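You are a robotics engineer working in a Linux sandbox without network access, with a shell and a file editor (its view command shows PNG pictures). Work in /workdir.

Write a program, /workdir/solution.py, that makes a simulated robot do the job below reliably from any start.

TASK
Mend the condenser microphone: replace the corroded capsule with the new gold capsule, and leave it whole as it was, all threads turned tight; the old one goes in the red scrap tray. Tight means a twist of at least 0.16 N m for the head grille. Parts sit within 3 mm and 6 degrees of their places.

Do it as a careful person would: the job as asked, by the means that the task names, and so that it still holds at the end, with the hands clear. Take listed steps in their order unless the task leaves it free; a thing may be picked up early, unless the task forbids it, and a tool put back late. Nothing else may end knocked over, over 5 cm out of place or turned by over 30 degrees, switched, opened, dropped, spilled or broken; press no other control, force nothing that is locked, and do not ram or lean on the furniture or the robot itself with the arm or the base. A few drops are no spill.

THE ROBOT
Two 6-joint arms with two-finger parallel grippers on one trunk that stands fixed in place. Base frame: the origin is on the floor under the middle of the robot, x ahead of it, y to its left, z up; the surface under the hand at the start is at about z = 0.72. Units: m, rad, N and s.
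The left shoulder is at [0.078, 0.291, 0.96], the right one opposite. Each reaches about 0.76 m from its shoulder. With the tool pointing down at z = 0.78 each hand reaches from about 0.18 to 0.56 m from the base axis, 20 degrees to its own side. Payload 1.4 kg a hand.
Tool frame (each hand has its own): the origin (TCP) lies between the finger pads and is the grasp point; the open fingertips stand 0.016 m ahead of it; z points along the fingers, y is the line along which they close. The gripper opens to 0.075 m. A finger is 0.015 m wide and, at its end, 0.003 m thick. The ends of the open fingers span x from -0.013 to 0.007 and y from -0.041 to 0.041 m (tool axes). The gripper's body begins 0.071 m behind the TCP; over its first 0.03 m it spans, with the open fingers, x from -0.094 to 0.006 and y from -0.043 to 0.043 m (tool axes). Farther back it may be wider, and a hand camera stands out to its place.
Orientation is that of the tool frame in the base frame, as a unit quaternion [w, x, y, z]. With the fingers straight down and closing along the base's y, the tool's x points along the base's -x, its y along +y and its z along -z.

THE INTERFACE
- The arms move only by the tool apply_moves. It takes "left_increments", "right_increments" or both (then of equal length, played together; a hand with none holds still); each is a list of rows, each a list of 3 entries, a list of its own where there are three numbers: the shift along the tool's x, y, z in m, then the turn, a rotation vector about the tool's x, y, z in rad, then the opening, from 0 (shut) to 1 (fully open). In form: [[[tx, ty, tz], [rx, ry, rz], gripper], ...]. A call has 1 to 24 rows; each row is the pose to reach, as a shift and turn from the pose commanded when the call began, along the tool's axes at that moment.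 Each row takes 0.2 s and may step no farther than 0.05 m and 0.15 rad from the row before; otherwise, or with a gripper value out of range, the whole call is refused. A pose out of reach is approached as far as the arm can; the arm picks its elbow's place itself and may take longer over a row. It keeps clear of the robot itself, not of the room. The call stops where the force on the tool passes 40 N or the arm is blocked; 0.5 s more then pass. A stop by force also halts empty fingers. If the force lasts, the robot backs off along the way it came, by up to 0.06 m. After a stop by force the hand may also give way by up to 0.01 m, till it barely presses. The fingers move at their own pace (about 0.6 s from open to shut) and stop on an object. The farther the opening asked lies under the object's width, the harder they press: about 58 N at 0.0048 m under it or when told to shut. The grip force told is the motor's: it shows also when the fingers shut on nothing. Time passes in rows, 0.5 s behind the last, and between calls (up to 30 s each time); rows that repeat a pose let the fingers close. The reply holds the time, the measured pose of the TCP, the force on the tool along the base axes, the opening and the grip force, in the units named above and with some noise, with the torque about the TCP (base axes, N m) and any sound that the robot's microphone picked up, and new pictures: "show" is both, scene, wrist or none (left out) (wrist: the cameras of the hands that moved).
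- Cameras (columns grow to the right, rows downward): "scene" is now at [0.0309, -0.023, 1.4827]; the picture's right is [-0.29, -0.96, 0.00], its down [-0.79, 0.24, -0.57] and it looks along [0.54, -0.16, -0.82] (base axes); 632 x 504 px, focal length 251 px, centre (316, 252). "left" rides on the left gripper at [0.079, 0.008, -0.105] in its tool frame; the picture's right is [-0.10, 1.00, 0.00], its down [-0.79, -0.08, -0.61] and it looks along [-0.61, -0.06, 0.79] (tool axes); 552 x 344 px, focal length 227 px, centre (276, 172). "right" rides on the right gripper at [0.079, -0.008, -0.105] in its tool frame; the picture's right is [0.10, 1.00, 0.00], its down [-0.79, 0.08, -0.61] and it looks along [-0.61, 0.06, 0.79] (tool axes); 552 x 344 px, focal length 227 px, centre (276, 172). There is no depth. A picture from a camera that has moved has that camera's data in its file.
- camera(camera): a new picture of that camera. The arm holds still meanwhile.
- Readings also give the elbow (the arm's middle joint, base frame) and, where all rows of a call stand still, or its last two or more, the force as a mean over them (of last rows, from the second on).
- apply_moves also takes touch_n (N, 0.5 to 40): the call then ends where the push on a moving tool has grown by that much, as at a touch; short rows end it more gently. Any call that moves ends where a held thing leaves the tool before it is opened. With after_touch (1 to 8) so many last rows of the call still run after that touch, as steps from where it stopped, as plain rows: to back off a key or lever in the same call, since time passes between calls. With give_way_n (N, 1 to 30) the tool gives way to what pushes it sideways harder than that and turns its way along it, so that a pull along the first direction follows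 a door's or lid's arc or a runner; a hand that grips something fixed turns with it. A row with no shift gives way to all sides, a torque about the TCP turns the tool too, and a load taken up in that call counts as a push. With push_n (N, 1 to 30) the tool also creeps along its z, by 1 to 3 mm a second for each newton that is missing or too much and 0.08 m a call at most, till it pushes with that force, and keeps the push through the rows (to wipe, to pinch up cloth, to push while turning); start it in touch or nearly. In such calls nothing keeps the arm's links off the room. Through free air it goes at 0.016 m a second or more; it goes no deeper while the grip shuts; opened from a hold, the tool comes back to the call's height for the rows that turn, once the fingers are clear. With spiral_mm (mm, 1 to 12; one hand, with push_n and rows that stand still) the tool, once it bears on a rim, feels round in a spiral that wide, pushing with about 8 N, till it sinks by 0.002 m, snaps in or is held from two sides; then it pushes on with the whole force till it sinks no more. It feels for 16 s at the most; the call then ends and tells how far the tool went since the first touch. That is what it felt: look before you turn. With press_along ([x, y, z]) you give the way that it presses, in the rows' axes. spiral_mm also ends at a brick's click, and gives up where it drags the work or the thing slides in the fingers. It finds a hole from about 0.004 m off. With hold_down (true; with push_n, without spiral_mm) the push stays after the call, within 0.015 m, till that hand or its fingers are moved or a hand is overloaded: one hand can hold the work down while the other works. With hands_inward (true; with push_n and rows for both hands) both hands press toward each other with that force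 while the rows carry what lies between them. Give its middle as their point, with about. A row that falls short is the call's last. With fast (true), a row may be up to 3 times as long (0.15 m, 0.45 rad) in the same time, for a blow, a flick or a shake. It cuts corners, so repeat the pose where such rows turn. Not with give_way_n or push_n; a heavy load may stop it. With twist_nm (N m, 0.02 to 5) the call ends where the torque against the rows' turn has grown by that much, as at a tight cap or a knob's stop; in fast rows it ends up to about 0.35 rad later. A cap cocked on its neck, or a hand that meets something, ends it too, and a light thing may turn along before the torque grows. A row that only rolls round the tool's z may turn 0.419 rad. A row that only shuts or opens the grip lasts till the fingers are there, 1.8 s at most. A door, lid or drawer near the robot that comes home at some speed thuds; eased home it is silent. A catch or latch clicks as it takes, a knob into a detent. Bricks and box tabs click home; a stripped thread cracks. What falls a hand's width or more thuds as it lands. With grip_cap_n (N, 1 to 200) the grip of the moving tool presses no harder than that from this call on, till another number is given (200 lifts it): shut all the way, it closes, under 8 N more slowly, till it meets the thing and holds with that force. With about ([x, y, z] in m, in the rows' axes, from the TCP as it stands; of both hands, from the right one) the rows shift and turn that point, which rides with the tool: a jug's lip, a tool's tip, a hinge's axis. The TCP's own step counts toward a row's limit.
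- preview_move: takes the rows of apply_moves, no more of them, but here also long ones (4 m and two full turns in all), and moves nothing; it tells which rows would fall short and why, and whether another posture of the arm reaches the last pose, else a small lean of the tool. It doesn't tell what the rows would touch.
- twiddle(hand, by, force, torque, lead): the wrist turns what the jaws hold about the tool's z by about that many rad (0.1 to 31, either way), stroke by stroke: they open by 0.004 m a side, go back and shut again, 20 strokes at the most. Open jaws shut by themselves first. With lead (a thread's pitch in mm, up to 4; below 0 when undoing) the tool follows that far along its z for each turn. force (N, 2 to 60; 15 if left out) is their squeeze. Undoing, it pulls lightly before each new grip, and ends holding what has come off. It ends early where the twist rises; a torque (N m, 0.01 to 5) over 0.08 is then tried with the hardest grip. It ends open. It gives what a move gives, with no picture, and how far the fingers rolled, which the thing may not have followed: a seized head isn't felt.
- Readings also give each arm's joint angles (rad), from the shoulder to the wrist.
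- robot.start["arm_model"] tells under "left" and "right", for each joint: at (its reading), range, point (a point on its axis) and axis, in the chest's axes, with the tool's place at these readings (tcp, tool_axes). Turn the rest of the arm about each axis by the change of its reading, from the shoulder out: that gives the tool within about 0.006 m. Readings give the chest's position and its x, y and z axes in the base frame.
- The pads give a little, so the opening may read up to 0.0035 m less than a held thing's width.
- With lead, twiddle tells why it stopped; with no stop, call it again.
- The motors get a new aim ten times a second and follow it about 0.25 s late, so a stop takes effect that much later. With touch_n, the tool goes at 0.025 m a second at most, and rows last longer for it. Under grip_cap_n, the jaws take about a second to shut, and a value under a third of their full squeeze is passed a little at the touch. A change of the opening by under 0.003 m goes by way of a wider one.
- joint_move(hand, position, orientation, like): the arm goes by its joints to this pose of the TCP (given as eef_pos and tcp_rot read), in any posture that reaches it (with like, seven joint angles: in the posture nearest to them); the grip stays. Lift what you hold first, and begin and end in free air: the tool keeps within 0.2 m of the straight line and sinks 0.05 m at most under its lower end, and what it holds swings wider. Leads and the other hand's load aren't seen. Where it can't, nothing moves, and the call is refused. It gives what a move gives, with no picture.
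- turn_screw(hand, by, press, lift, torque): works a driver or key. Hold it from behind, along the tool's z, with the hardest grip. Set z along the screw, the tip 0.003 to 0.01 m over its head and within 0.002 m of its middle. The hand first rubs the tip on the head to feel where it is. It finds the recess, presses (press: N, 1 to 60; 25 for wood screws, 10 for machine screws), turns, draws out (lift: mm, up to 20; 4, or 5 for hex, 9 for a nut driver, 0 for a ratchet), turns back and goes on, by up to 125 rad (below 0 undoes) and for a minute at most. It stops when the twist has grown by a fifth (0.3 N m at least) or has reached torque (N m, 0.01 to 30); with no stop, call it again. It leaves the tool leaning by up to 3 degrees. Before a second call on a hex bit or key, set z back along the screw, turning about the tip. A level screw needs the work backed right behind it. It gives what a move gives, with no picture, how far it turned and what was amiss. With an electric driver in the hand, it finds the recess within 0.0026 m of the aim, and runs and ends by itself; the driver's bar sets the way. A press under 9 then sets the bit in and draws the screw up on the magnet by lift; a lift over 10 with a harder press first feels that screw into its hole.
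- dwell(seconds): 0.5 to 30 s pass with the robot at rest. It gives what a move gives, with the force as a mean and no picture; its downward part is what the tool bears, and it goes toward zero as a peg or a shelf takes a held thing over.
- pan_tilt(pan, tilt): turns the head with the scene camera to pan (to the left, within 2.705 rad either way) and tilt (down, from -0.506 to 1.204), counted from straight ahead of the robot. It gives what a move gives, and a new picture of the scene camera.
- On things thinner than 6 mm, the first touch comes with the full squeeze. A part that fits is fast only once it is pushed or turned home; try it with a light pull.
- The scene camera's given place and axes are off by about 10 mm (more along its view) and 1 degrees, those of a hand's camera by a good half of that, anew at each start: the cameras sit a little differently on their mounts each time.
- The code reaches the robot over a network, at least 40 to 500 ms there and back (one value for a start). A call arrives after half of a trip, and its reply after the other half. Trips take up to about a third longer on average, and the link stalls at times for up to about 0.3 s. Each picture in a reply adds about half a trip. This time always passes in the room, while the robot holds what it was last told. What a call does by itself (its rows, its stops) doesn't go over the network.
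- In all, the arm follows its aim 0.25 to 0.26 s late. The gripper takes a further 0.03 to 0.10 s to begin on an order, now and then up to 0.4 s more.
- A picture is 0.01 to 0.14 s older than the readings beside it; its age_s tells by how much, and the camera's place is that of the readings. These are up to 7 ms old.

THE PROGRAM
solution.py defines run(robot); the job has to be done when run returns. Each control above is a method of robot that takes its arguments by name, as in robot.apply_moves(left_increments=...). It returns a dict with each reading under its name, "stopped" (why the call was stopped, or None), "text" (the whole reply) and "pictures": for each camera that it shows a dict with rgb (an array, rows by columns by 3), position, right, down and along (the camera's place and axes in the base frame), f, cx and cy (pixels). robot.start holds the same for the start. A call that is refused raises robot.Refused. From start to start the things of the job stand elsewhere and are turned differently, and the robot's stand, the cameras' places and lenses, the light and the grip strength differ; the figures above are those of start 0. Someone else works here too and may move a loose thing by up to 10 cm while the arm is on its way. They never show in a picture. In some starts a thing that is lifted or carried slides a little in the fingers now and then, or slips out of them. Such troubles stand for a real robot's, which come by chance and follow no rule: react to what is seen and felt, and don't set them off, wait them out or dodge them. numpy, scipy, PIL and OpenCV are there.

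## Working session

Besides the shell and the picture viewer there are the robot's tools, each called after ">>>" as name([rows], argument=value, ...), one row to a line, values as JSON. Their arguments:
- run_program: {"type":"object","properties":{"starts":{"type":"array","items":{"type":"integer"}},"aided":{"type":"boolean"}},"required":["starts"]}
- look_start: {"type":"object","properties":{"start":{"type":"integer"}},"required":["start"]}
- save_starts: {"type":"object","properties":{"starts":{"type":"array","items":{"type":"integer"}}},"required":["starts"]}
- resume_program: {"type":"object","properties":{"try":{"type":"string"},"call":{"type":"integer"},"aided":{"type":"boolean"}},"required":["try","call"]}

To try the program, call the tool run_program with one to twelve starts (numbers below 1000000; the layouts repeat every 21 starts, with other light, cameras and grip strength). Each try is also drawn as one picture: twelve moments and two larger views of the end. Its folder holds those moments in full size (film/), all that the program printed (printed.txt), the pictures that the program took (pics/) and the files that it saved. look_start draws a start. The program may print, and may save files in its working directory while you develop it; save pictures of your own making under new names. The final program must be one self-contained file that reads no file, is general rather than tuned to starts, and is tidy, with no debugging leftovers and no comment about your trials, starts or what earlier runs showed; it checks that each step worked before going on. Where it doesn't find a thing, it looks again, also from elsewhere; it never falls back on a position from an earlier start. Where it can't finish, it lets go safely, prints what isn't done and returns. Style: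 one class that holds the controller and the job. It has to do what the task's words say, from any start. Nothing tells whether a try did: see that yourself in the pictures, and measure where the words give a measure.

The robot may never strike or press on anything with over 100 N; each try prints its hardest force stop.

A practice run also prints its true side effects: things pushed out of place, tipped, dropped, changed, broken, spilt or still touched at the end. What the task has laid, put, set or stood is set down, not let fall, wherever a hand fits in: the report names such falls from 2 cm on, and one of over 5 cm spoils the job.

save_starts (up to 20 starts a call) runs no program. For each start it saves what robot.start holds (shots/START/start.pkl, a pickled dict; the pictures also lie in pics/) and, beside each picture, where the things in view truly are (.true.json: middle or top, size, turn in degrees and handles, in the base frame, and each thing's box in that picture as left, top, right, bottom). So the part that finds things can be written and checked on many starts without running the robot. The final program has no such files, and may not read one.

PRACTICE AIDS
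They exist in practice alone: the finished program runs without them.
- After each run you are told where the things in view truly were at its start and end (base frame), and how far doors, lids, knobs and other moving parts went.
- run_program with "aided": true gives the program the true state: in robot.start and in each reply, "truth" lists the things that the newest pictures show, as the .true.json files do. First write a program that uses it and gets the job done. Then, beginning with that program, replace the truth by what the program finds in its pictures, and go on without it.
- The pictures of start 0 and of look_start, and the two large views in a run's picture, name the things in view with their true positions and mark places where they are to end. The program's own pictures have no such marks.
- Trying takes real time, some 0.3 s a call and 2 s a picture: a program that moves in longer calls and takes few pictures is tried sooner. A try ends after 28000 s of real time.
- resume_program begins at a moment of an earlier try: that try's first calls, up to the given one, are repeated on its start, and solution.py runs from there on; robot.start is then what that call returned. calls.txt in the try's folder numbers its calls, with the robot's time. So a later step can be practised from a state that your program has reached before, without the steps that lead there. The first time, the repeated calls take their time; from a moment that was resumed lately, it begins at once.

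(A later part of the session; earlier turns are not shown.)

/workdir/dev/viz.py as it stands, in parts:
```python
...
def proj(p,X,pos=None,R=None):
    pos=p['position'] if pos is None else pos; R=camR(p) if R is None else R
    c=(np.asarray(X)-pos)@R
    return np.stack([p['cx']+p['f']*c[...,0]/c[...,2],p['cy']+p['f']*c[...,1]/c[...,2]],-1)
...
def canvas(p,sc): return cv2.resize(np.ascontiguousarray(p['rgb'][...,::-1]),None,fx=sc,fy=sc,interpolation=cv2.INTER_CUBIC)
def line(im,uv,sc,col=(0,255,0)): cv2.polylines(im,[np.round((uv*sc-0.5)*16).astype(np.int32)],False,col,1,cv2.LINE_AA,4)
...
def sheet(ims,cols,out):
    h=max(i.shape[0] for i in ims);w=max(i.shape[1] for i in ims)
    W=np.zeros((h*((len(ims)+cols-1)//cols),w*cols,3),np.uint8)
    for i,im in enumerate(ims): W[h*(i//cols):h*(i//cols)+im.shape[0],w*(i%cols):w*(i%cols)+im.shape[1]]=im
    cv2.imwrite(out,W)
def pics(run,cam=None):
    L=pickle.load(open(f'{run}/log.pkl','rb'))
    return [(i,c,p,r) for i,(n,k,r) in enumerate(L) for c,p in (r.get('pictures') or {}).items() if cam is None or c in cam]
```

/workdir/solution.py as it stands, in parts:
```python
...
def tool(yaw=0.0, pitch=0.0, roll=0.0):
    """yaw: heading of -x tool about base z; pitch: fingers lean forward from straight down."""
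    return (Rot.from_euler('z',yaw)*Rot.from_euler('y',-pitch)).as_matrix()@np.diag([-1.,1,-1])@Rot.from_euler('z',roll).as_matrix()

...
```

View /workdir/tmp/m.png

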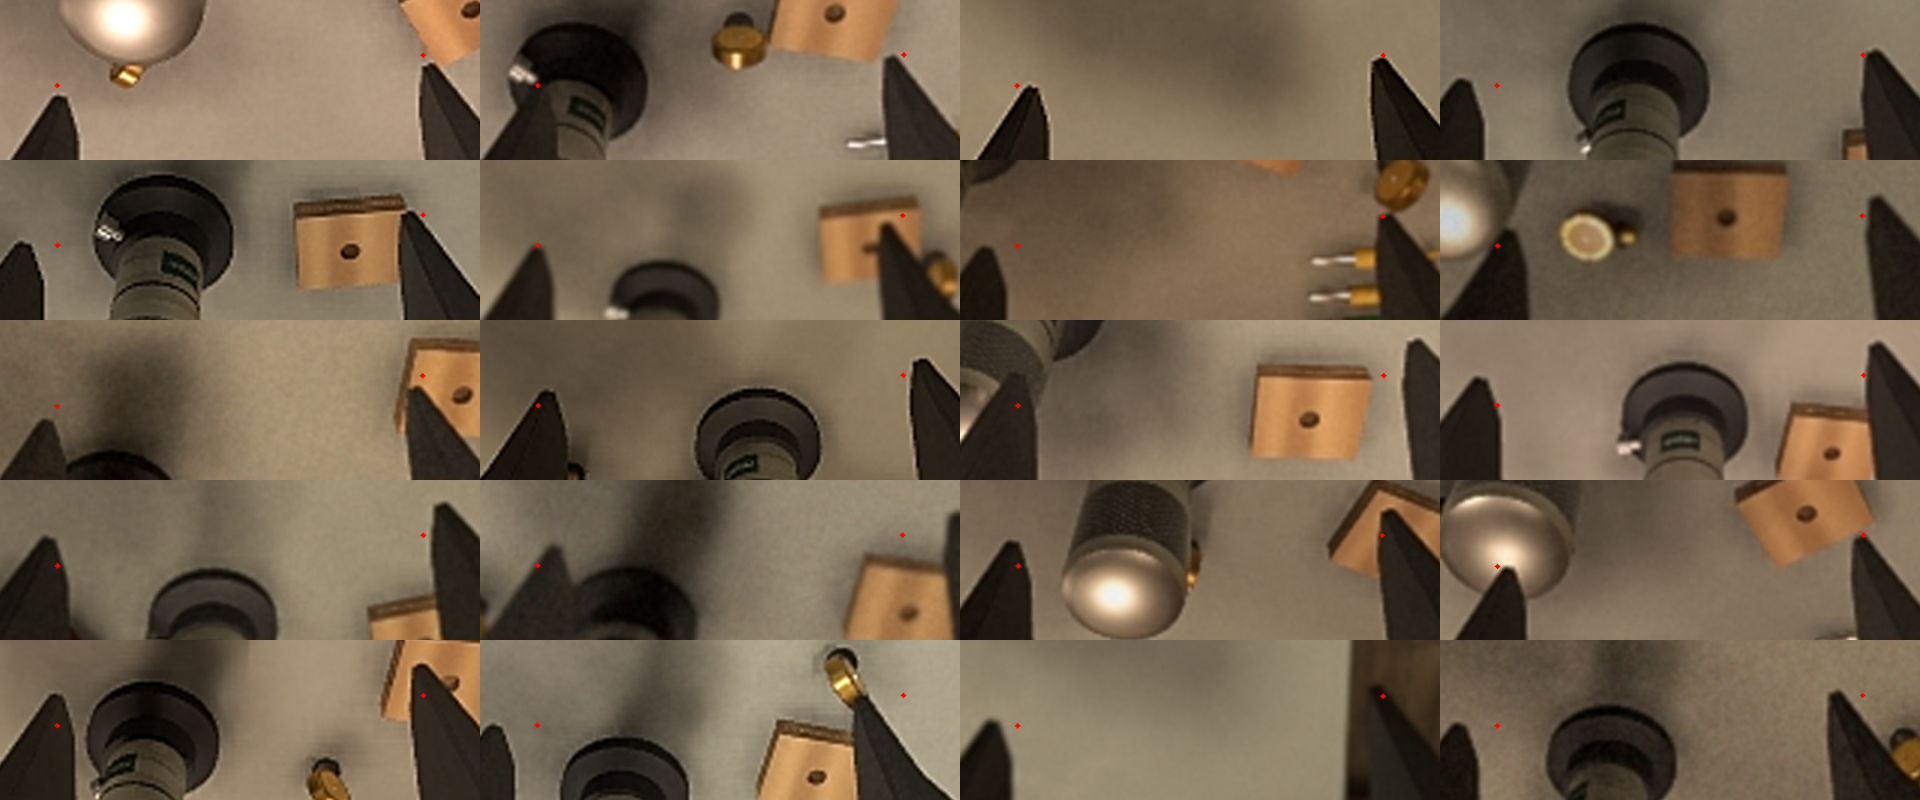

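```bash
cd /workdir; cat > sol/00_head.py <<'E'
"""Mend the condenser microphone: swap its corroded capsule for the gold one."""
from types import SimpleNamespace as Record

import cv2
import numpy as np
from scipy import ndimage
from scipy.optimize import least_squares
from scipy.spatial.transform import Rotation

UP = np.array([0.0, 0.0, 1.0])
TABLE = 0.72
FULL_OPEN = 0.075
JOINTS = [0, 1, 3, 4, 5, 6]
# How far each joint may rest from its command, and which way gravity leaves it (rad).
FRICTION = np.array([0.008, 0.025, 0.024, 0.027, 0.019, 0.017])
FINGERTIP = np.array([0.003, 0.0395, 0.016])


def unit(v):
    v = np.asarray(v, float)
    return v / np.maximum(np.linalg.norm(v, axis=-1, keepdims=True), 1e-12)


def wrap(angle, period=2 * np.pi):
    return (angle + period / 2) % period - period / 2


def cross(a, b):
    return np.stack([a[..., 1] * b[..., 2] - a[..., 2] * b[..., 1],
                     a[..., 2] * b[..., 0] - a[..., 0] * b[..., 2],
                     a[..., 0] * b[..., 1] - a[..., 1] * b[..., 0]], -1)


def turn(rotvec):
    return cv2.Rodrigues(np.array(rotvec, float))[0]


def rotvec_of(matrix):
    return Rotation.from_matrix(matrix).as_rotvec()


def heading(angle):
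    return np.array([np.cos(angle), np.sin(angle), 0.0])


def tool_axes(yaw, lean=0.0, roll=0.0):
    """Fingers down, leaning by lean toward the heading yaw; the camera trails on the other side."""
    return turn([0, 0, yaw]) @ turn([0, -lean, 0]) @ np.diag([-1.0, 1.0, -1.0]) @ turn([0, 0, roll])


class MicrophoneMender:
    """Controller for the two soft arms, and the repair job done with them."""

    class Trouble(Exception):
        """A step that could not be made to work."""

    def __init__(self, robot):
        self.robot = robot
        self.state = robot.start
        self.arms = {side: self.make_arm(side) for side in ("left", "right")}
E
cat > sol/10_kin.py <<'E'

    # ------------------------------------------------------------------ kinematics

    def make_arm(self, side):
        start = self.robot.start
        model = start["arm_model"][side]
        chest, axes = np.array(start["chest position"]), np.array(start["chest axes"]).T
        arm = Record(
            side=side,
            at=np.array(model["at"])[JOINTS],
            limits=np.array(model["range"])[JOINTS],
            points=np.array(model["point"])[JOINTS] @ axes.T + chest,
            axes=unit(np.array(model["axis"])[JOINTS] @ axes.T),
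            tcp=axes @ model["tcp"] + chest,
            tcp_axes=Rotation.from_matrix(axes @ np.array(model["tool_axes"]).T).as_matrix(),
            offsets=np.zeros(6),
            calibrated=False,
            grip=min(1.0, start[side + "_width"] / FULL_OPEN))
        picture = start["pictures"][side]
        p, R = self.read_pose(arm, start)
        arm.camera_at = R.T @ (picture["position"] - p)
        arm.camera_axes = Rotation.from_matrix(R.T @ self.picture_axes(picture)).as_matrix()
        arm.command = self.joints(arm, start)
        return arm

    @staticmethod
    def picture_axes(picture):
        return np.array([picture["right"], picture["down"], picture["along"]]).T

    @staticmethod
    def read_pose(arm, reply):
        w, x, y, z = reply[arm.side + "_tcp_rot"]
        return np.array(reply[arm.side + "_eef_pos"]), Rotation.from_quat([x, y, z, w]).as_matrix()

    @staticmethod
    def chain(arm, q):
        """Tool pose, Jacobian and joint places for the given joint angles."""
        R, t = np.eye(3), np.zeros(3)
        places, axes = np.empty((6, 3)), np.empty((6, 3))
        for i in range(6):
            places[i], axes[i] = R @ arm.points[i] + t, R @ arm.axes[i]
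            R = R @ turn(arm.axes[i] * (q[i] - arm.at[i]))
            t = places[i] - R @ arm.points[i]
        p = R @ arm.tcp + t
        return p, R @ arm.tcp_axes, np.vstack([cross(axes, p - places).T, axes.T]), places

    def joints(self, arm, reply=None):
        """Joint readings, sharpened with the finer reading of the tool pose."""
        reply = reply or self.state
        q = np.array(reply[arm.side + "_joint angles"])[JOINTS]
        p, R, J, _ = self.chain(arm, q)
        p_read, R_read = self.read_pose(arm, reply)
        weight = np.repeat([5.0, 0.75], 3)
        Jw = J * weight[:, None]
        gap = weight * np.r_[p_read - p, rotvec_of(R_read @ R.T)]
        return q + np.linalg.solve(0.36 * Jw.T @ Jw + 1e-6 * np.eye(6), 0.36 * Jw.T @ gap) * 0 + np.linalg.lstsq(
            np.vstack([Jw, np.eye(6)]), np.r_[gap, np.zeros(6)], rcond=None)[0]

    def pose(self, arm, q=None):
        """Where the tool truly is at these joint readings (by default the present ones)."""
        return self.chain(arm, (self.joints(arm) if q is None else q) + arm.offsets)[:2]

    def solve(self, arm, p, R, seed=None, margin=0.04):
        """Joint readings that truly put the tool at this pose, or None."""
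        q = np.array(arm.command if seed is None else seed, float)
        weight = np.repeat([1.0, 0.2], 3)
        for _ in range(40):
            p_now, R_now, J, _ = self.chain(arm, q + arm.offsets)
            gap = weight * np.r_[p - p_now, cv2.Rodrigues(R @ R_now.T)[0].ravel()]
            if np.abs(gap).max() < 2e-5:
                return q
            Jw = J * weight[:, None]
            step = np.linalg.solve(Jw.T @ Jw + 1e-5 * np.eye(6), Jw.T @ gap)
            moved = np.clip(q + step * min(1.0, 0.5 / np.abs(step).max()),
                            arm.limits[:, 0] + margin, arm.limits[:, 1] - margin)
            if np.abs(moved - q).max() < 1e-5:
                break
            q = moved
        return None
E
python - <<'E'
import re
s=open('/workdir/sol/10_kin.py').read()
s=s.replace("""        return q + np.linalg.solve(0.36 * Jw.T @ Jw + 1e-6 * np.eye(6), 0.36 * Jw.T @ gap) * 0 + np.linalg.lstsq(
            np.vstack([Jw, np.eye(6)]), np.r_[gap, np.zeros(6)], rcond=None)[0]""","""        return q + np.linalg.solve(Jw.T @ Jw + np.eye(6), Jw.T @ gap)""")
open('/workdir/sol/10_kin.py','w').write(s)
E
cat > sol/30_calib.py <<'E'

    # ------------------------------------------------------------------ self-calibration

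    def view_of(self, camera, reply):
        """A picture with the best known place of its camera."""
        picture = reply["pictures"][camera]
        view = Record(camera=camera, rgb=np.asarray(picture["rgb"]), f=picture["f"],
                      centre=np.array([picture["cx"], picture["cy"]], float),
                      p=np.array(picture["position"]), R=self.picture_axes(picture))
        if camera in self.arms:
            arm = self.arms[camera]
            view.q, view.width = self.joints(arm, reply), reply[camera + "_width"]
            self.place_view(view)
        return view

    def place_view(self, view):
        arm = self.arms[view.camera]
        view.tool_p, view.tool_R = self.pose(arm, view.q)
        view.p, view.R = view.tool_p + view.tool_R @ arm.camera_at, view.tool_R @ arm.camera_axes

    @staticmethod
    def project(view, points):
        local = (points - view.p) @ view.R
        return view.centre + view.f * local[..., :2] / np.maximum(local[..., 2:], 1e-3)

    @staticmethod
    def local_rays(view, pixels):
        flat = (np.asarray(pixels, float) - view.centre) / view.f
        return unit(np.concatenate([flat, np.ones_like(flat[..., :1])], -1))

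    def find_fingertips(self, arm, views):
        """The tips of the open fingers in the hand's pictures, and a mask of the gripper."""
        light = np.percentile([view.rgb.mean(2) for view in views], 80, axis=0).astype(np.float32)
        mounted = Record(p=arm.camera_at, R=arm.camera_axes, f=views[0].f, centre=views[0].centre)
        tips, levels = [], []
        for u, v in self.project(mounted, FINGERTIP * [[1, -1, 1], [1, 1, 1]]).astype(int):
            patch = cv2.resize(light[v - 35:v + 45, u - 45:u + 45], None, fx=4, fy=4, interpolation=cv2.INTER_LINEAR)
            levels.append((np.percentile(patch, 3) + np.percentile(patch, 70)) / 2)
            labels, _ = ndimage.label(patch < levels[-1])
            finger = np.bincount(labels[-1], minlength=2)[1:].argmax() + 1
            rows, columns = np.nonzero(labels == finger)
            if len(rows) == 0:
                raise self.Trouble(f"the {arm.side} camera does not show its fingers")
            end = rows < rows.min() + 8
            tips.append([u - 45 + (columns[end].mean() + 0.5) / 4, v - 35 + rows.min() / 4])
        gripper = cv2.dilate((light < np.mean(levels)).astype(np.uint8), np.ones((9, 9), np.uint8))
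        return np.array(tips), gripper

    def match_views(self, views, gripper):
        """Pairs of rays that meet the same spot of the room from two views."""
        sift = cv2.SIFT_create(1500, contrastThreshold=0.015)
        rays, marks = [], []
        for view in views:
            keys, mark = sift.detectAndCompute(cv2.cvtColor(view.rgb, cv2.COLOR_RGB2GRAY), 1 - gripper)
            mark = np.zeros((0, 128), np.float32) if mark is None else mark
            rays.append(self.local_rays(view, np.array([key.pt for key in keys]).reshape(-1, 2) + 0.25))
            marks.append(np.sqrt(mark / mark.sum(1, keepdims=True)))
        matches = []
        for a in range(len(views)):
            for b in range(a):
                if min(len(rays[a]), len(rays[b])) < 20:
                    continue
                likeness = marks[a] @ marks[b].T
                best = likeness.argmax(1)
                second, first = np.sqrt(np.maximum(2 - 2 * np.partition(likeness, -2, 1)[:, -2:], 0)).T
                keep = (likeness.argmax(0)[best] == np.arange(len(best))) & (first < 0.75 * second)
                ra, rb = rays[a][keep], rays[b][best[keep]]
                normal = unit(cross(views[b].p - views[a].p, ra @ views[a].R.T))
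                keep = np.abs((normal * (rb @ views[b].R.T)).sum(1)) < 0.15
                ra, rb = ra[keep], rb[keep]
                if len(ra) < 15:
                    continue
                _, agree = cv2.findEssentialMat(ra[:, :2] / ra[:, 2:], rb[:, :2] / rb[:, 2:], np.eye(3),
                                                cv2.RANSAC, 0.999, 1.0 / views[a].f)
                if agree is not None and agree.sum() >= 12:
                    keep = np.flatnonzero(agree)
                    keep = keep[::1 + len(keep) // 120]
                    matches.append((a, b, ra[keep], rb[keep]))
        return matches

    def fit_calibration(self, arm, views):
        """Joint offsets and camera mount that make the views agree; returns the agreeing share."""
        tips, gripper = self.find_fingertips(arm, views)
        matches = self.match_views(views, gripper)
        if len(matches) < len(views):
            return 0.0
        f = views[0].f
        spread = np.r_[0.002, 0.012, 0.012, 0.04, 0.04, 0.04, [0.005] * 3, [0.008] * 3,
                       np.tile([0.0008, 0.0012, 0.0012, 0.002, 0.002, 0.002], len(views))]

        def mount(x):
            return arm.camera_at + x[6:9], turn(x[9:12]) @ arm.camera_axes

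        def misses(x):
            at, axes = mount(x)
            cameras = []
            for view, slack in zip(views, x[12:].reshape(-1, 6)):
                p, R = self.chain(arm, view.q + x[:6] + slack)[:2]
                cameras.append((p + R @ at, R @ axes))
            out = []
            for a, b, ra, rb in matches:
                base = cameras[b][0] - cameras[a][0]
                ra, rb = ra @ cameras[a][1].T, rb @ cameras[b][1].T
                na, nb = cross(base, ra), cross(base, rb)
                out.append(f * (na * rb).sum(1) / np.sqrt((na ** 2).sum(1) + (nb ** 2).sum(1) + 1e-6))
            return np.concatenate(out)

        def residuals(z, scale):
            x = np.r_[z, np.zeros(len(spread) - len(z))] * spread
            at, axes = mount(x)
            mounted = Record(p=at, R=axes, f=f, centre=views[0].centre)
            tip_miss = self.project(mounted, FINGERTIP * [[1, -1, 1], [1, 1, 1]]) - tips
            miss = misses(x) / scale
            return np.r_[np.sign(miss) * np.sqrt(np.log1p(miss ** 2)) * 0.6, tip_miss.ravel() / 0.3, z]

        z = np.zeros(12)
        for scale in (6.0, 1.5):
            z = least_squares(residuals, z, args=(scale,), max_nfev=15).x
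        z = least_squares(residuals, np.r_[z, np.zeros(len(spread) - 12)], args=(0.4,), max_nfev=10).x
        x = z * spread
        agreeing = np.mean(np.abs(misses(x)) < 0.7)
        if agreeing > 0.75:
            arm.offsets, (arm.camera_at, arm.camera_axes) = x[:6], mount(x)
            arm.calibrated = True
            for view in views:
                self.place_view(view)
        return agreeing
E
cat > dev/load.py <<'E'
import glob,types,sys,pickle,numpy as np
np.set_printoptions(precision=4,suppress=True,linewidth=200)
src=''.join(open(f).read() for f in sorted(glob.glob('/workdir/sol/*.py')))
open('/workdir/tmp/built.py','w').write(src)
exec(compile(src,'/workdir/tmp/built.py','exec'))
def offline(start):
    return MicrophoneMender(Record(start=start))
E
cat > dev/tcal.py <<'E'
import sys; sys.path.insert(0,'dev')
from load import *
import time
for run in ('runs/007_start2','runs/007_start8','runs/007_start11'):
    L=pickle.load(open(f'{run}/log.pkl','rb'))
    idx=[i for i,(n,k,r) in enumerate(L) if i>=18 and 'left' in (r.get('pictures') or {})]
    ref=None
    for sel in (idx[:36:2]+idx[36::2],idx[0:12],idx[12:24],idx[24:36],idx[0:8],idx[8:16]):
        m=offline(L[0][2]); arm=m.arms['left']; at0=arm.camera_at; ax0=arm.camera_axes
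        V=[m.view_of('left',L[i][2]) for i in sel]; t=time.time()
        ag=m.fit_calibration(arm,V)
        P=[m.pose(arm,m.joints(arm,L[i][2])) for i in idx]
        if ref is None: ref=P
        d=np.array([a[0]-b[0] for a,b in zip(P,ref)])*1000; r=np.array([rotvec_of(a[1]@b[1].T) for a,b in zip(P,ref)])*57.3
        print(run[-7:],len(sel),f'{ag:.2f} {time.time()-t:.1f}s',(arm.offsets*57.3).round(2),((arm.camera_at-at0)*1000).round(1),(rotvec_of(arm.camera_axes@ax0.T)*57.3).round(2),'| dp',d.mean(0).round(1),d.std(0).round(1),'dr',np.abs(r).mean(0).round(2))
    print(m.find_fingertips(arm,V)[0].ravel())
E
python dev/tcal.py
```

```text
_start2 22 0.91 16.5s [-0.    0.33  0.16  0.17 -0.26 -0.85] [ 4.8  2.7 -9.9] [0.33 0.5  0.06] | dp [0. 0. 0.] [0. 0. 0.] dr [0. 0. 0.]
_start2 12 0.91 4.3s [-0.    0.19  0.63 -0.09 -0.33 -0.72] [ 4.   2.8 -8.7] [0.36 0.5  0.14] | dp [-1.  -0.3 -1.4] [0.3 0.6 0.2] dr [0.09 0.08 0.1 ]
_start2 12 0.88 4.3s [-0.    0.26  0.34  0.01 -0.31 -0.7 ] [ 4.3  3.  -8.8] [0.43 0.44 0.18] | dp [-0.2 -0.3 -0.4] [0.1 0.1 0.1] dr [0.1  0.04 0.12]
_start2 12 0.91 4.9s [ 0.    0.29  0.33  0.14 -0.37 -0.7 ] [ 4.3  2.5 -9.4] [0.25 0.54 0.06] | dp [-0.7 -0.4 -0.6] [0.1 0.4 0.1] dr [0.13 0.12 0.1 ]
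_start2 8 0.00 0.7s [0. 0. 0. 0. 0. 0.] [0. 0. 0.] [0. 0. 0.] | dp [1.3 0.1 2.7] [0.3 0.8 0.5] dr [0.29 0.58 0.84]
_start2 8 0.85 2.2s [ 0.    0.43  0.28  0.2  -0.44 -0.68] [ 3.4  2.9 -8.4] [0.39 0.64 0.17] | dp [-0.7 -0.6 -1.2] [0.2 0.4 0.2] dr [0.18 0.25 0.1 ]
[216.4918 154.5    334.314  144.75  ]
_start8 22 0.91 12.5s [ 0.    0.63 -0.38 -1.43  2.54  3.08] [-3.4  5.3  2.7] [ 0.3   0.17 -0.06] | dp [0. 0. 0.] [0. 0. 0.] dr [0. 0. 0.]
_start8 12 0.90 3.9s [-0.    0.17  0.14 -1.55  2.53  3.07] [-4.   5.2  3. ] [ 0.31  0.3  -0.08] | dp [-1.6  0.1  0. ] [0.2 0.8 0.6] dr [0.02 0.04 0.01]
_start8 12 0.86 4.4s [-0.    0.3   0.01 -1.59  2.46  3.03] [-3.6  5.2  3.1] [ 0.3   0.11 -0.08] | dp [-1.  -0.1 -0. ] [0.1 0.5 0.4] dr [0.06 0.07 0.07]
_start8 12 0.90 4.7s [ 0.    0.69 -0.46 -1.3   2.38  3.07] [-4.   4.5  2.3] [ 0.05  0.44 -0.25] | dp [-0.2 -0.4 -0.1] [0.2 0.1 0.1] dr [0.11 0.13 0.06]
_start8 8 0.00 0.8s [0. 0. 0. 0. 0. 0.] [0. 0. 0.] [0. 0. 0.] | dp [-7.4 -3.8  0.3] [3.4 3.5 1.5] dr [1.04 1.54 3.54]
_start8 8 0.00 0.7s [0. 0. 0. 0. 0. 0.] [0. 0. 0.] [0. 0. 0.] | dp [-7.4 -3.8  0.3] [3.4 3.5 1.5] dr [1.04 1.54 3.54]
[203.8242 154.25   332.9283 144.    ]
start11 22 0.89 16.6s [ 0.    0.31 -0.21 -0.08 -0.79  2.28] [-3.1  0.8  4.8] [-0.27  0.2   0.43] | dp [0. 0. 0.] [0. 0. 0.] dr [0. 0. 0.]
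start11 12 0.89 4.8s [ 0.    0.26  0.27 -0.31 -0.81  2.5 ] [-3.9  0.9  5.1] [-0.3   0.38  0.57] | dp [-1.1 -0.2 -1.9] [0.4 0.7 0.2] dr [0.09 0.18 0.19]
start11 12 0.90 4.4s [-0.    0.43  0.17 -0.63 -0.8   2.46] [-3.6  1.1  5. ] [-0.24  0.32  0.61] | dp [ 0.4 -0.4 -2.2] [0.5 0.2 0.3] dr [0.08 0.04 0.15]
start11 12 0.87 4.1s [-0.    0.46 -0.17 -0.01 -0.8   2.53] [-3.4  0.5  4.7] [-0.42  0.36  0.37] | dp [-0.4 -0.2 -1.1] [0.2 0.3 0.2] dr [0.11 0.24 0.22]
start11 8 0.00 0.5s [0. 0. 0. 0. 0. 0.] [0. 0. 0.] [0. 0. 0.] | dp [-0.8  3.6  0.6] [1.4 0.5 0.6] dr [1.46 0.49 1.79]
start11 8 0.90 1.9s [-0.    0.37  0.07 -0.35 -0.92  2.55] [-3.9  1.1  5.2] [-0.25  0.38  0.61] | dp [-0.2 -0.6 -1.5] [0.3 0.2 0.2] dr [0.2  0.09 0.19]
[209.5154 158.25   340.3399 145.75  ]
```

```bash
cd /workdir; cat > dev/plat.py <<'E'
import sys; sys.path.insert(0,'dev')
from viz import *
ims=[]
def box(im,p,sc,x0,x1,y,z,col):
    t=np.linspace(0,1,30)[:,None]
    for a,b in (((x1,-y),(x1,y)),((x0,y),(x1,y)),((x0,-y),(x1,-y))):
        X=np.c_[np.array(a)*(1-t)+np.array(b)*t,np.full(30,z)]
        X=X[(X-p['position'])@p['along']>0.03]
        if len(X)>1: line(im,proj(p,X),sc,col)
P=pics('runs/007_start2')
sel=[x for x in P if x[1]=='scene'][1:2]+[x for x in P if x[0] in (5,12)]
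import json
from PIL import Image
for n in ('031_right',):
    j=json.load(open(f'runs/005_start0/pics/{n}.json')); j={k:np.array(v) if isinstance(v,list) else v for k,v in j.items()}; j['rgb']=np.array(Image.open(f'runs/005_start0/pics/{n}.png').convert('RGB')); print(j.keys())
    sel.append((0,'right',j,0))
for i,c,p,r in sel:
    im=canvas(p,1.5)
    box(im,p,1.5,-0.2,0.18,0.42,0.90,(0,255,0)); box(im,p,1.5,-0.2,0.18,0.42,0.85,(0,0,255))
    ims.append(im)
sheet(ims,2,'tmp/m.png')
E
python dev/plat.py
```

```text
dict_keys(['position', 'right', 'down', 'along', 'f', 'cx', 'cy', 'age_s', 'rgb'])
```

View /workdir/tmp/m.png

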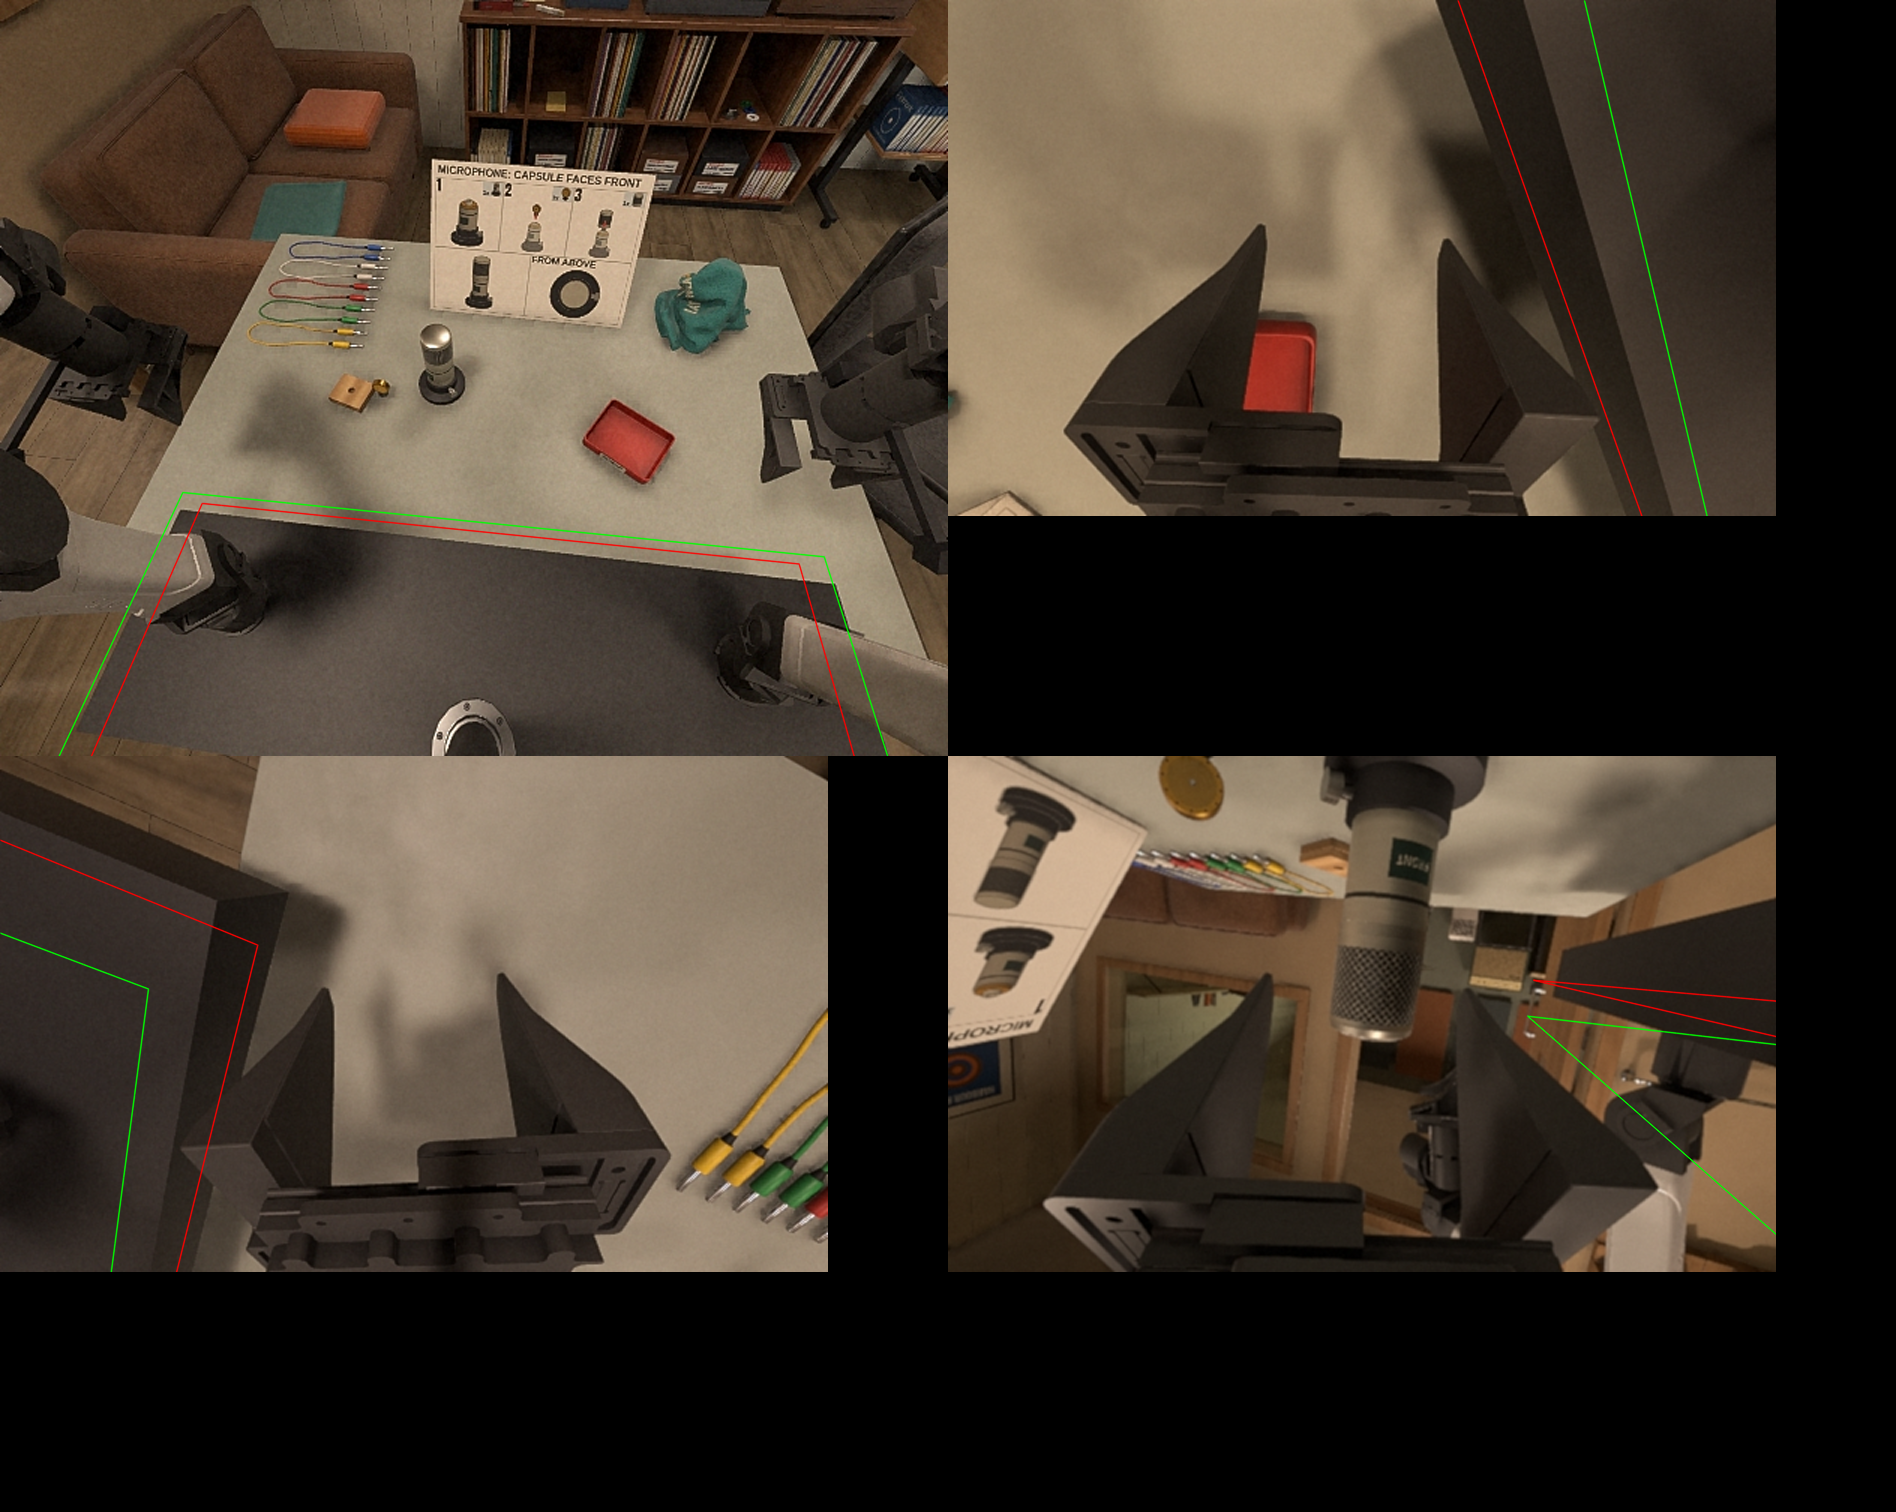

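```bash
cd /workdir; ls sol; cat > sol/20_motion.py <<'E'

    # ------------------------------------------------------------------ motion

    def call(self, name, **arguments):
        reply = getattr(self.robot, name)(**arguments)
        if "left_eef_pos" in reply:
            self.state = reply
        return reply

    def play(self, arm, path, grip=None, show=None, **options):
        """Command these joint angles, one a row. grip is one opening, or one for each row."""
        grips = np.broadcast_to(arm.grip if grip is None else grip, len(path))
        path = np.clip(path, arm.limits[:, 0] + 0.003, arm.limits[:, 1] - 0.003)
        for first in range(0, len(path), 24):
            p0, R0 = self.chain(arm, arm.command)[:2]
            rows = []
            for q, opening in zip(path[first:first + 24], grips[first:first + 24]):
                p, R = self.chain(arm, q)[:2]
                rows.append([(R0.T @ (p - p0)).tolist(), rotvec_of(R0.T @ R).tolist(), float(opening)])
            if show and first + 24 >= len(path):
                options["show"] = show
            reply = self.call("apply_moves", **{arm.side + "_increments": rows}, **options)
            arm.command, arm.grip = q, float(opening)
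            if reply["stopped"] or any("out of reach" in key for key in reply):
                arm.command = self.joints(arm)
                break
        return reply

    def sweep(self, arm, corners, step=0.035):
        """Rows along a joint path from the present command, eased at both ends."""
        corners = np.vstack([arm.command, corners])
        lengths = [0.0]
        for a, b in zip(corners, corners[1:]):
            speeds = [self.chain(arm, a + (b - a) * t)[2] @ (b - a) for t in (0.0, 0.5, 1.0)]
            lengths.append(1e-6 + max(max(np.linalg.norm(v[:3]) / step, np.linalg.norm(v[3:]) / (3.5 * step)) for v in speeds))
        along = np.cumsum(lengths)
        pace = np.ones(int(along[-1]) + 3)
        pace[[0, -1]] = 0.5
        marks = np.cumsum(pace) / pace.sum() * along[-1]
        return np.array([np.interp(marks, along, column) for column in corners.T]).T

    def travel(self, arm, corners, step=0.035, hold=2, **options):
        path = self.sweep(arm, corners, step)
        return self.play(arm, np.vstack([path] + [path[-1]] * hold), **options)

    def shake_in(self, arm, q, **options):
        """Come to rest at a command with a fading dither, which takes the joints' friction out."""
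        sizes = np.linspace(1.4, 0.7, 16) * np.tile([1, 1, -1, -1], 4)
        path = [q + FRICTION * DITHER * size for size in sizes] + [q, q]
        return self.play(arm, path, fast=True, **options)

    def settle(self, arm, q, tolerance=0.001, tries=3, **options):
        """Bring the joint readings to q."""
        for _ in range(tries):
            reply = self.shake_in(arm, q + arm.droop, **options)
            miss = q - self.joints(arm)
            arm.droop = np.clip(arm.droop + 0.8 * miss, -0.05, 0.05)
            gap = self.chain(arm, q)[2] @ miss
            if np.linalg.norm(gap[:3]) < tolerance and np.linalg.norm(gap[3:]) < 8 * tolerance:
                break
        return reply

    def line(self, arm, q, p, R=None, spacing=0.02):
        """Joint readings along a straight line of the tool from the readings q, or None."""
        p0, R0 = self.pose(arm, q)
        twist = np.zeros(3) if R is None else rotvec_of(R0.T @ R)
        count = 1 + int(max(np.linalg.norm(p - p0) / spacing, np.linalg.norm(twist) / (5 * spacing)))
        path = []
        for share in np.arange(1, count + 1) / count:
            q = self.solve(arm, p0 + (p - p0) * share, R0 @ turn(twist * share), q)
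            if q is None:
                return None
            path.append(q)
        return np.array(path)

    def set_grip(self, arm, width, force=None, **options):
        if force:
            options["grip_cap_n"] = force
        return self.play(arm, [arm.command] * (4 if width == 0 else 2), np.clip(width / FULL_OPEN, 0, 1), **options)
E
python - <<'E'
s=open('/workdir/sol/00_head.py').read()
s=s.replace("# How far each joint may rest from its command, and which way gravity leaves it (rad).\n","# How far friction lets each joint rest from its command (rad).\n")
s=s.replace("FINGERTIP =","# Signs with which the joints' dithers largely cancel at the tool.\nDITHER = np.array([1, 1, -1, 1, 1, 1])\nFINGERTIP =")
s=s.replace('''def unit(v):''','''# Tool poses (x, y, z, yaw, lean) of the left hand for its calibration; mirrored for the right.
SURVEY = [(0.27, 0.22, 0.97, -0.2, 0.15), (0.30, 0.05, 0.99, -0.3, 0.5), (0.36, 0.03, 0.97, 0.6, 0.3),
          (0.46, 0.08, 0.99, 0.1, 0.65), (0.47, 0.16, 0.97, -0.6, 0.4), (0.36, 0.20, 1.05, -0.9, 0.7),
          (0.35, 0.14, 0.98, 0.1, 0.75), (0.32, 0.28, 1.05, 0.5, 0.7), (0.43, 0.30, 0.97, 0.4, 0.3),
          (0.48, 0.36, 0.99, -0.3, 0.7), (0.42, 0.42, 0.97, -0.9, 0.35), (0.30, 0.42, 0.98, -0.7, 0.6),
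          (0.25, 0.45, 0.98, 0.0, 0.2)]


def unit(v):''').replace("0.016])\n\n\n# Tool","0.016])\n# Tool")
open('/workdir/sol/00_head.py','w').write(s)
s=open('/workdir/sol/10_kin.py').read()
s=s.replace("            offsets=np.zeros(6),\n","            offsets=np.zeros(6),\n            droop=np.zeros(6),\n")
open('/workdir/sol/10_kin.py','w').write(s)
E
cat >> sol/30_calib.py <<'E'

    def survey_joints(self, arm, x, y, z, yaw, lean):
        sign = 1 if arm.side == "left" else -1
        return self.solve(arm, np.array([x, sign * y, z]), tool_axes(sign * yaw, lean), arm.at)

    def calibrate(self, arm):
        """Look round from above the table and learn where the hand and its camera truly are."""
        views = []
        for rise in (0.0, 0.03):
            for x, y, z, yaw, lean in SURVEY:
                q = self.survey_joints(arm, x, y, z + rise, yaw, lean)
                if q is not None:
                    views.append(self.view_of(arm.side, self.travel(arm, q, hold=3, grip=1.0, show="wrist")))
            if self.fit_calibration(arm, views) > 0.75:
                return views
        raise self.Trouble(f"the {arm.side} hand could not be calibrated")
E
cat > dev/devkit.py <<'E'


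import pickle, time
np.set_printoptions(precision=4,suppress=True,linewidth=220)
class Dev(MicrophoneMender):
    def __init__(s,robot):
        s.log=[('start',{},robot.start,None)]; s.out=open('dev.txt','w'); s.notes=[]
        super().__init__(robot)
    def say(s,*a): print(f'[{len(s.log)-1} t={s.state["time"]:.0f}]',*a,file=s.out); s.out.flush()
    def call(s,name,**k):
        r=super().call(name,**k)
        s.log.append((name,k,r,{h:dict(offsets=a.offsets.copy(),camera_at=a.camera_at,camera_axes=a.camera_axes,command=a.command.copy(),droop=a.droop.copy()) for h,a in s.arms.items()}))
        x=[l for l in r['text'].split('\n') if not l.startswith(('left_','right_','chest','head pan','time')) and l.strip() and 'picture' not in l.lower() and 'joints allow' not in l]
        if x: s.say('  >',name,' | '.join(x)[:300])
        return r
    def rep(s,arm,tag='',target=None):
        h=arm.side; r=s.state; p,R=s.pose(arm)
        s.say(tag,'p',p,'' if target is None else ('miss',((p-target)*1000).round(1)),'z',R[:,2].round(3),'dq',((arm.command-s.joints(arm))*1000).round().astype(int),'roll',round(s.joints(arm)[5],3),'F',r[h+'_contact_force'],'T',r[h+'_torque'],'w',r[h+'_width'],'g',r[h+'_gripper_force'])
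    def truth(s,name):
        for _,_,r,_ in reversed(s.log):
            for t in r.get('truth',[]) or []:
                if t['name']==name and 'centre' in t: return t
    def tr(s,cam='scene',names=('body','grille','d capsule')):
        r=s.call('camera',camera=cam)
        s.say('   T',' ; '.join(f"{t['name']} {t['centre']} y{t['yaw']} t{t['tilt']}" for t in r.get('truth',[]) if 'centre' in t and any(n in t['name'] for n in names)))
        return r
    def save(s): pickle.dump(s.log,open('log.pkl','wb')); pickle.dump(s.notes,open('notes.pkl','wb'))
    def cal(s,arm):
        v=s.calibrate(arm); s.say('CAL',arm.side,len(v),(arm.offsets*57.3).round(2),arm.camera_at,rotvec_of(arm.camera_axes)); return v
def run(robot):
    s=Dev(robot)
    try: experiment(s)
    except Exception:
        import traceback; s.say(traceback.format_exc()); print('EXC')
    finally: s.save()
E
cat > dev/x1.py <<'E'
def experiment(s):
    L,Rt=s.arms['left'],s.arms['right']
    s.travel(Rt,s.survey_joints(Rt,0.25,0.35,0.98,0,0.2))
    s.call('pan_tilt',pan=0.1,tilt=1.0)
    s.cal(L); s.tr()
    mic=np.array(s.truth('microphone body')['centre'])*[1,1,0]
    az=np.arctan2(mic[1]-0.3,mic[0]-0.06); R=tool_axes(az)
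    off=R[:,0]*0.044
    s.travel(L,s.solve(L,mic+off+[0,0,0.97],tool_axes(az,0.15)))
    q=s.solve(L,mic+off+[0,0,0.915],R); s.travel(L,q); s.settle(L,q,show='wrist'); s.rep(L,'hover',mic+off+[0,0,0.915])
    P=s.line(L,q,mic+off+[0,0,0.826]); s.travel(L,P+L.droop,step=0.02); s.rep(L,'down',mic+off+[0,0,0.826])
    s.settle(L,P[-1],show='wrist'); s.rep(L,'settled',mic+off+[0,0,0.826]); s.tr()
    e=np.array([0,0,0,0,0,1.])
    for n in range(5):
        q0=L.command*(1-e)
        s.play(L,np.linspace(L.command,q0+1.8*e,16)); s.rep(L,'wound')
        s.set_grip(L,0,30,show='wrist' if n==0 else None); s.rep(L,'shut'); s.tr()
        for k in range(3):
            s.play(L,np.vstack([np.linspace(L.command,q0+(0.6-1.2*k)*e,10)]+[q0+(0.6-1.2*k)*e])); s.rep(L,'roll')
        s.tr()
        s.set_grip(L,0.075)
    s.tr('left')
E
cat > dev/mk.sh <<'E'
#!/bin/bash
cd /workdir; cat sol/*.py dev/devkit.py "$@" > solution.py; python -c "import ast;ast.parse(open('solution.py').read())"
E
chmod +x dev/mk.sh; dev/mk.sh dev/x1.py; python - <<'E'
import sys; sys.path.insert(0,'/workdir/dev')
from load import *
m=offline(pickle.load(open('/workdir/shots/0/start.pkl','rb')))
for h in m.arms:
    for x in SURVEY: print(h,x,m.survey_joints(m.arms[h],*x))
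a=m.arms['left']; print(m.chain(a,a.command)[2][3:,5])
E
```

```text
00_head.py
10_kin.py
30_calib.py
left (0.27, 0.22, 0.97, -0.2, 0.15) [ 0.3517 -0.1525  1.9895  1.1561  1.5934  0.1501]
left (0.3, 0.05, 0.99, -0.3, 0.5) [0.8703 0.0302 1.7786 0.9017 1.8326 0.5128]
left (0.36, 0.03, 0.97, 0.6, 0.3) [0.7504 0.4969 1.2197 1.3573 1.8633 1.3405]
left (0.46, 0.08, 0.99, 0.1, 0.65) [0.5954 0.3666 1.4182 0.8283 1.969  0.5865]
left (0.47, 0.16, 0.97, -0.6, 0.4) [ 0.3133  0.4294  1.3459  0.9809  1.4605 -0.2651]
left (0.36, 0.2, 1.05, -0.9, 0.7) [ 0.1652 -0.1866  1.802   0.9676  1.1242 -0.6047]
left (0.35, 0.14, 0.98, 0.1, 0.75) [ 0.6773 -0.1652  2.0832  0.6373  2.0693  0.6241]
left (0.32, 0.28, 1.05, 0.5, 0.7) [ 0.2758 -0.3844  1.9374  1.0471  2.0389  0.6438]
left (0.43, 0.3, 0.97, 0.4, 0.3) [0.0078 0.2717 1.5436 1.0495 1.6883 0.3915]
left (0.48, 0.36, 0.99, -0.3, 0.7) [-0.2297  0.1664  1.7033  0.6432  1.2393 -0.421 ]
left (0.42, 0.42, 0.97, -0.9, 0.35) [-0.3615  0.364   1.414   1.2527  1.2381 -1.2428]
left (0.3, 0.42, 0.98, -0.7, 0.6) [-0.6764 -0.117   1.9541  1.173   0.9836 -1.3366]
left (0.25, 0.45, 0.98, 0.0, 0.2) [-0.6437 -0.1297  1.9282  1.1822  1.4513 -0.634 ]
right (0.27, 0.22, 0.97, -0.2, 0.15) [ 0.3516 -0.1522  1.9894  1.1562  1.5934  0.1499]
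right (0.3, 0.05, 0.99, -0.3, 0.5) [0.8701 0.0303 1.7785 0.9018 1.8325 0.5125]
right (0.36, 0.03, 0.97, 0.6, 0.3) [0.7502 0.4966 1.2202 1.3573 1.8633 1.3403]
right (0.46, 0.08, 0.99, 0.1, 0.65) [0.5951 0.3666 1.4181 0.8286 1.9689 0.5861]
right (0.47, 0.16, 0.97, -0.6, 0.4) [ 0.3133  0.4298  1.3454  0.9813  1.4605 -0.2652]
right (0.36, 0.2, 1.05, -0.9, 0.7) [ 0.1654 -0.1862  1.8017  0.9677  1.1243 -0.6045]
right (0.35, 0.14, 0.98, 0.1, 0.75) [ 0.677  -0.1653  2.0831  0.6375  2.0692  0.6237]
right (0.32, 0.28, 1.05, 0.5, 0.7) [ 0.2754 -0.3843  1.9372  1.0473  2.0387  0.6434]
right (0.43, 0.3, 0.97, 0.4, 0.3) [0.0076 0.272  1.5433 1.0497 1.6882 0.3912]
right (0.48, 0.36, 0.99, -0.3, 0.7) [-0.2296  0.1668  1.7027  0.6436  1.2393 -0.4209]
right (0.42, 0.42, 0.97, -0.9, 0.35) [-0.3612  0.3643  1.4138  1.2529  1.2381 -1.2426]
right (0.3, 0.42, 0.98, -0.7, 0.6) [-0.676  -0.1169  1.954   1.1728  0.9836 -1.3361]
right (0.25, 0.45, 0.98, 0.0, 0.2) [-0.6436 -0.1293  1.9279  1.1823  1.4513 -0.6339]
[-0.0195 -0.0095  0.9998]
```

```bash
cd /workdir; sed -i 's/e=np.array(\[0,0,0,0,0,1.\])/e=np.array([0,0,0,0,0,-1.])/; s/q0=L.command\*(1-e)/q0=L.command*(1+e)/' dev/x1.py; sed -i 's/np.linspace(L.command,q0+1.8\*e,16)/np.linspace(L.command,q0+1.8*e,28)/' dev/x1.py; dev/mk.sh dev/x1.py
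```

```text
(no output)
```

>>> run_program(starts=[2], aided=true)

```text
start 2: the program ran to its end; ended at 194 s after 72 calls; force stops 0; side effects: none; picture: runs/010_start2/film.png
truly, at the start (base frame, m): microphone body middle [0.483, 0.123, 0.777], turned -139.0 degrees; gold capsule middle [0.451, 0.235, 0.744], turned 83.0 degrees; head grille middle [0.483, 0.123, 0.852], turned -139.0 degrees; red scrap tray top [0.396, -0.231, 0.724], turned -123.0 degrees; capsule holder middle [0.443, 0.294, 0.729], turned -106.0 degrees; red scrap tray middle [0.396, -0.231, 0.732], turned -123.0 degrees; yellow jack plug middle [0.558, 0.339, 0.727], turned 180.0 degrees; yellow jack plug middle [0.593, 0.339, 0.727], turned 180.0 degrees; green jack plug middle [0.625, 0.339, 0.727], turned 180.0 degrees; yellow session lead middle [0.575, 0.475, 0.723]; green jack plug middle [0.66, 0.339, 0.727], turned 180.0 degrees
truly, at the end (base frame, m): microphone body middle [0.483, 0.123, 0.777], turned -139.0 degrees; gold capsule middle [0.451, 0.235, 0.744], turned 83.0 degrees; head grille middle [0.483, 0.123, 0.856], turned 160.0 degrees; red scrap tray top [0.396, -0.231, 0.724], turned -123.0 degrees; capsule holder middle [0.443, 0.294, 0.729], turned -106.0 degrees; yellow jack plug middle [0.558, 0.339, 0.727], turned 180.0 degrees; microphone leaflet middle [0.767, -0.032, 0.853], turned -92.0 degrees; yellow jack plug middle [0.593, 0.339, 0.727], turned 180.0 degrees; red scrap tray middle [0.396, -0.231, 0.732], turned -123.0 degrees; green jack plug middle [0.625, 0.339, 0.727], turned 180.0 degrees; green jack plug middle [0.66, 0.339, 0.727], turned 180.0 degrees; red jack plug middle [0.692, 0.339, 0.727], turned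 180.0 degrees; yellow session lead middle [0.575, 0.475, 0.723]; white jack plug middle [0.794, 0.339, 0.727], turned 180.0 degrees
```

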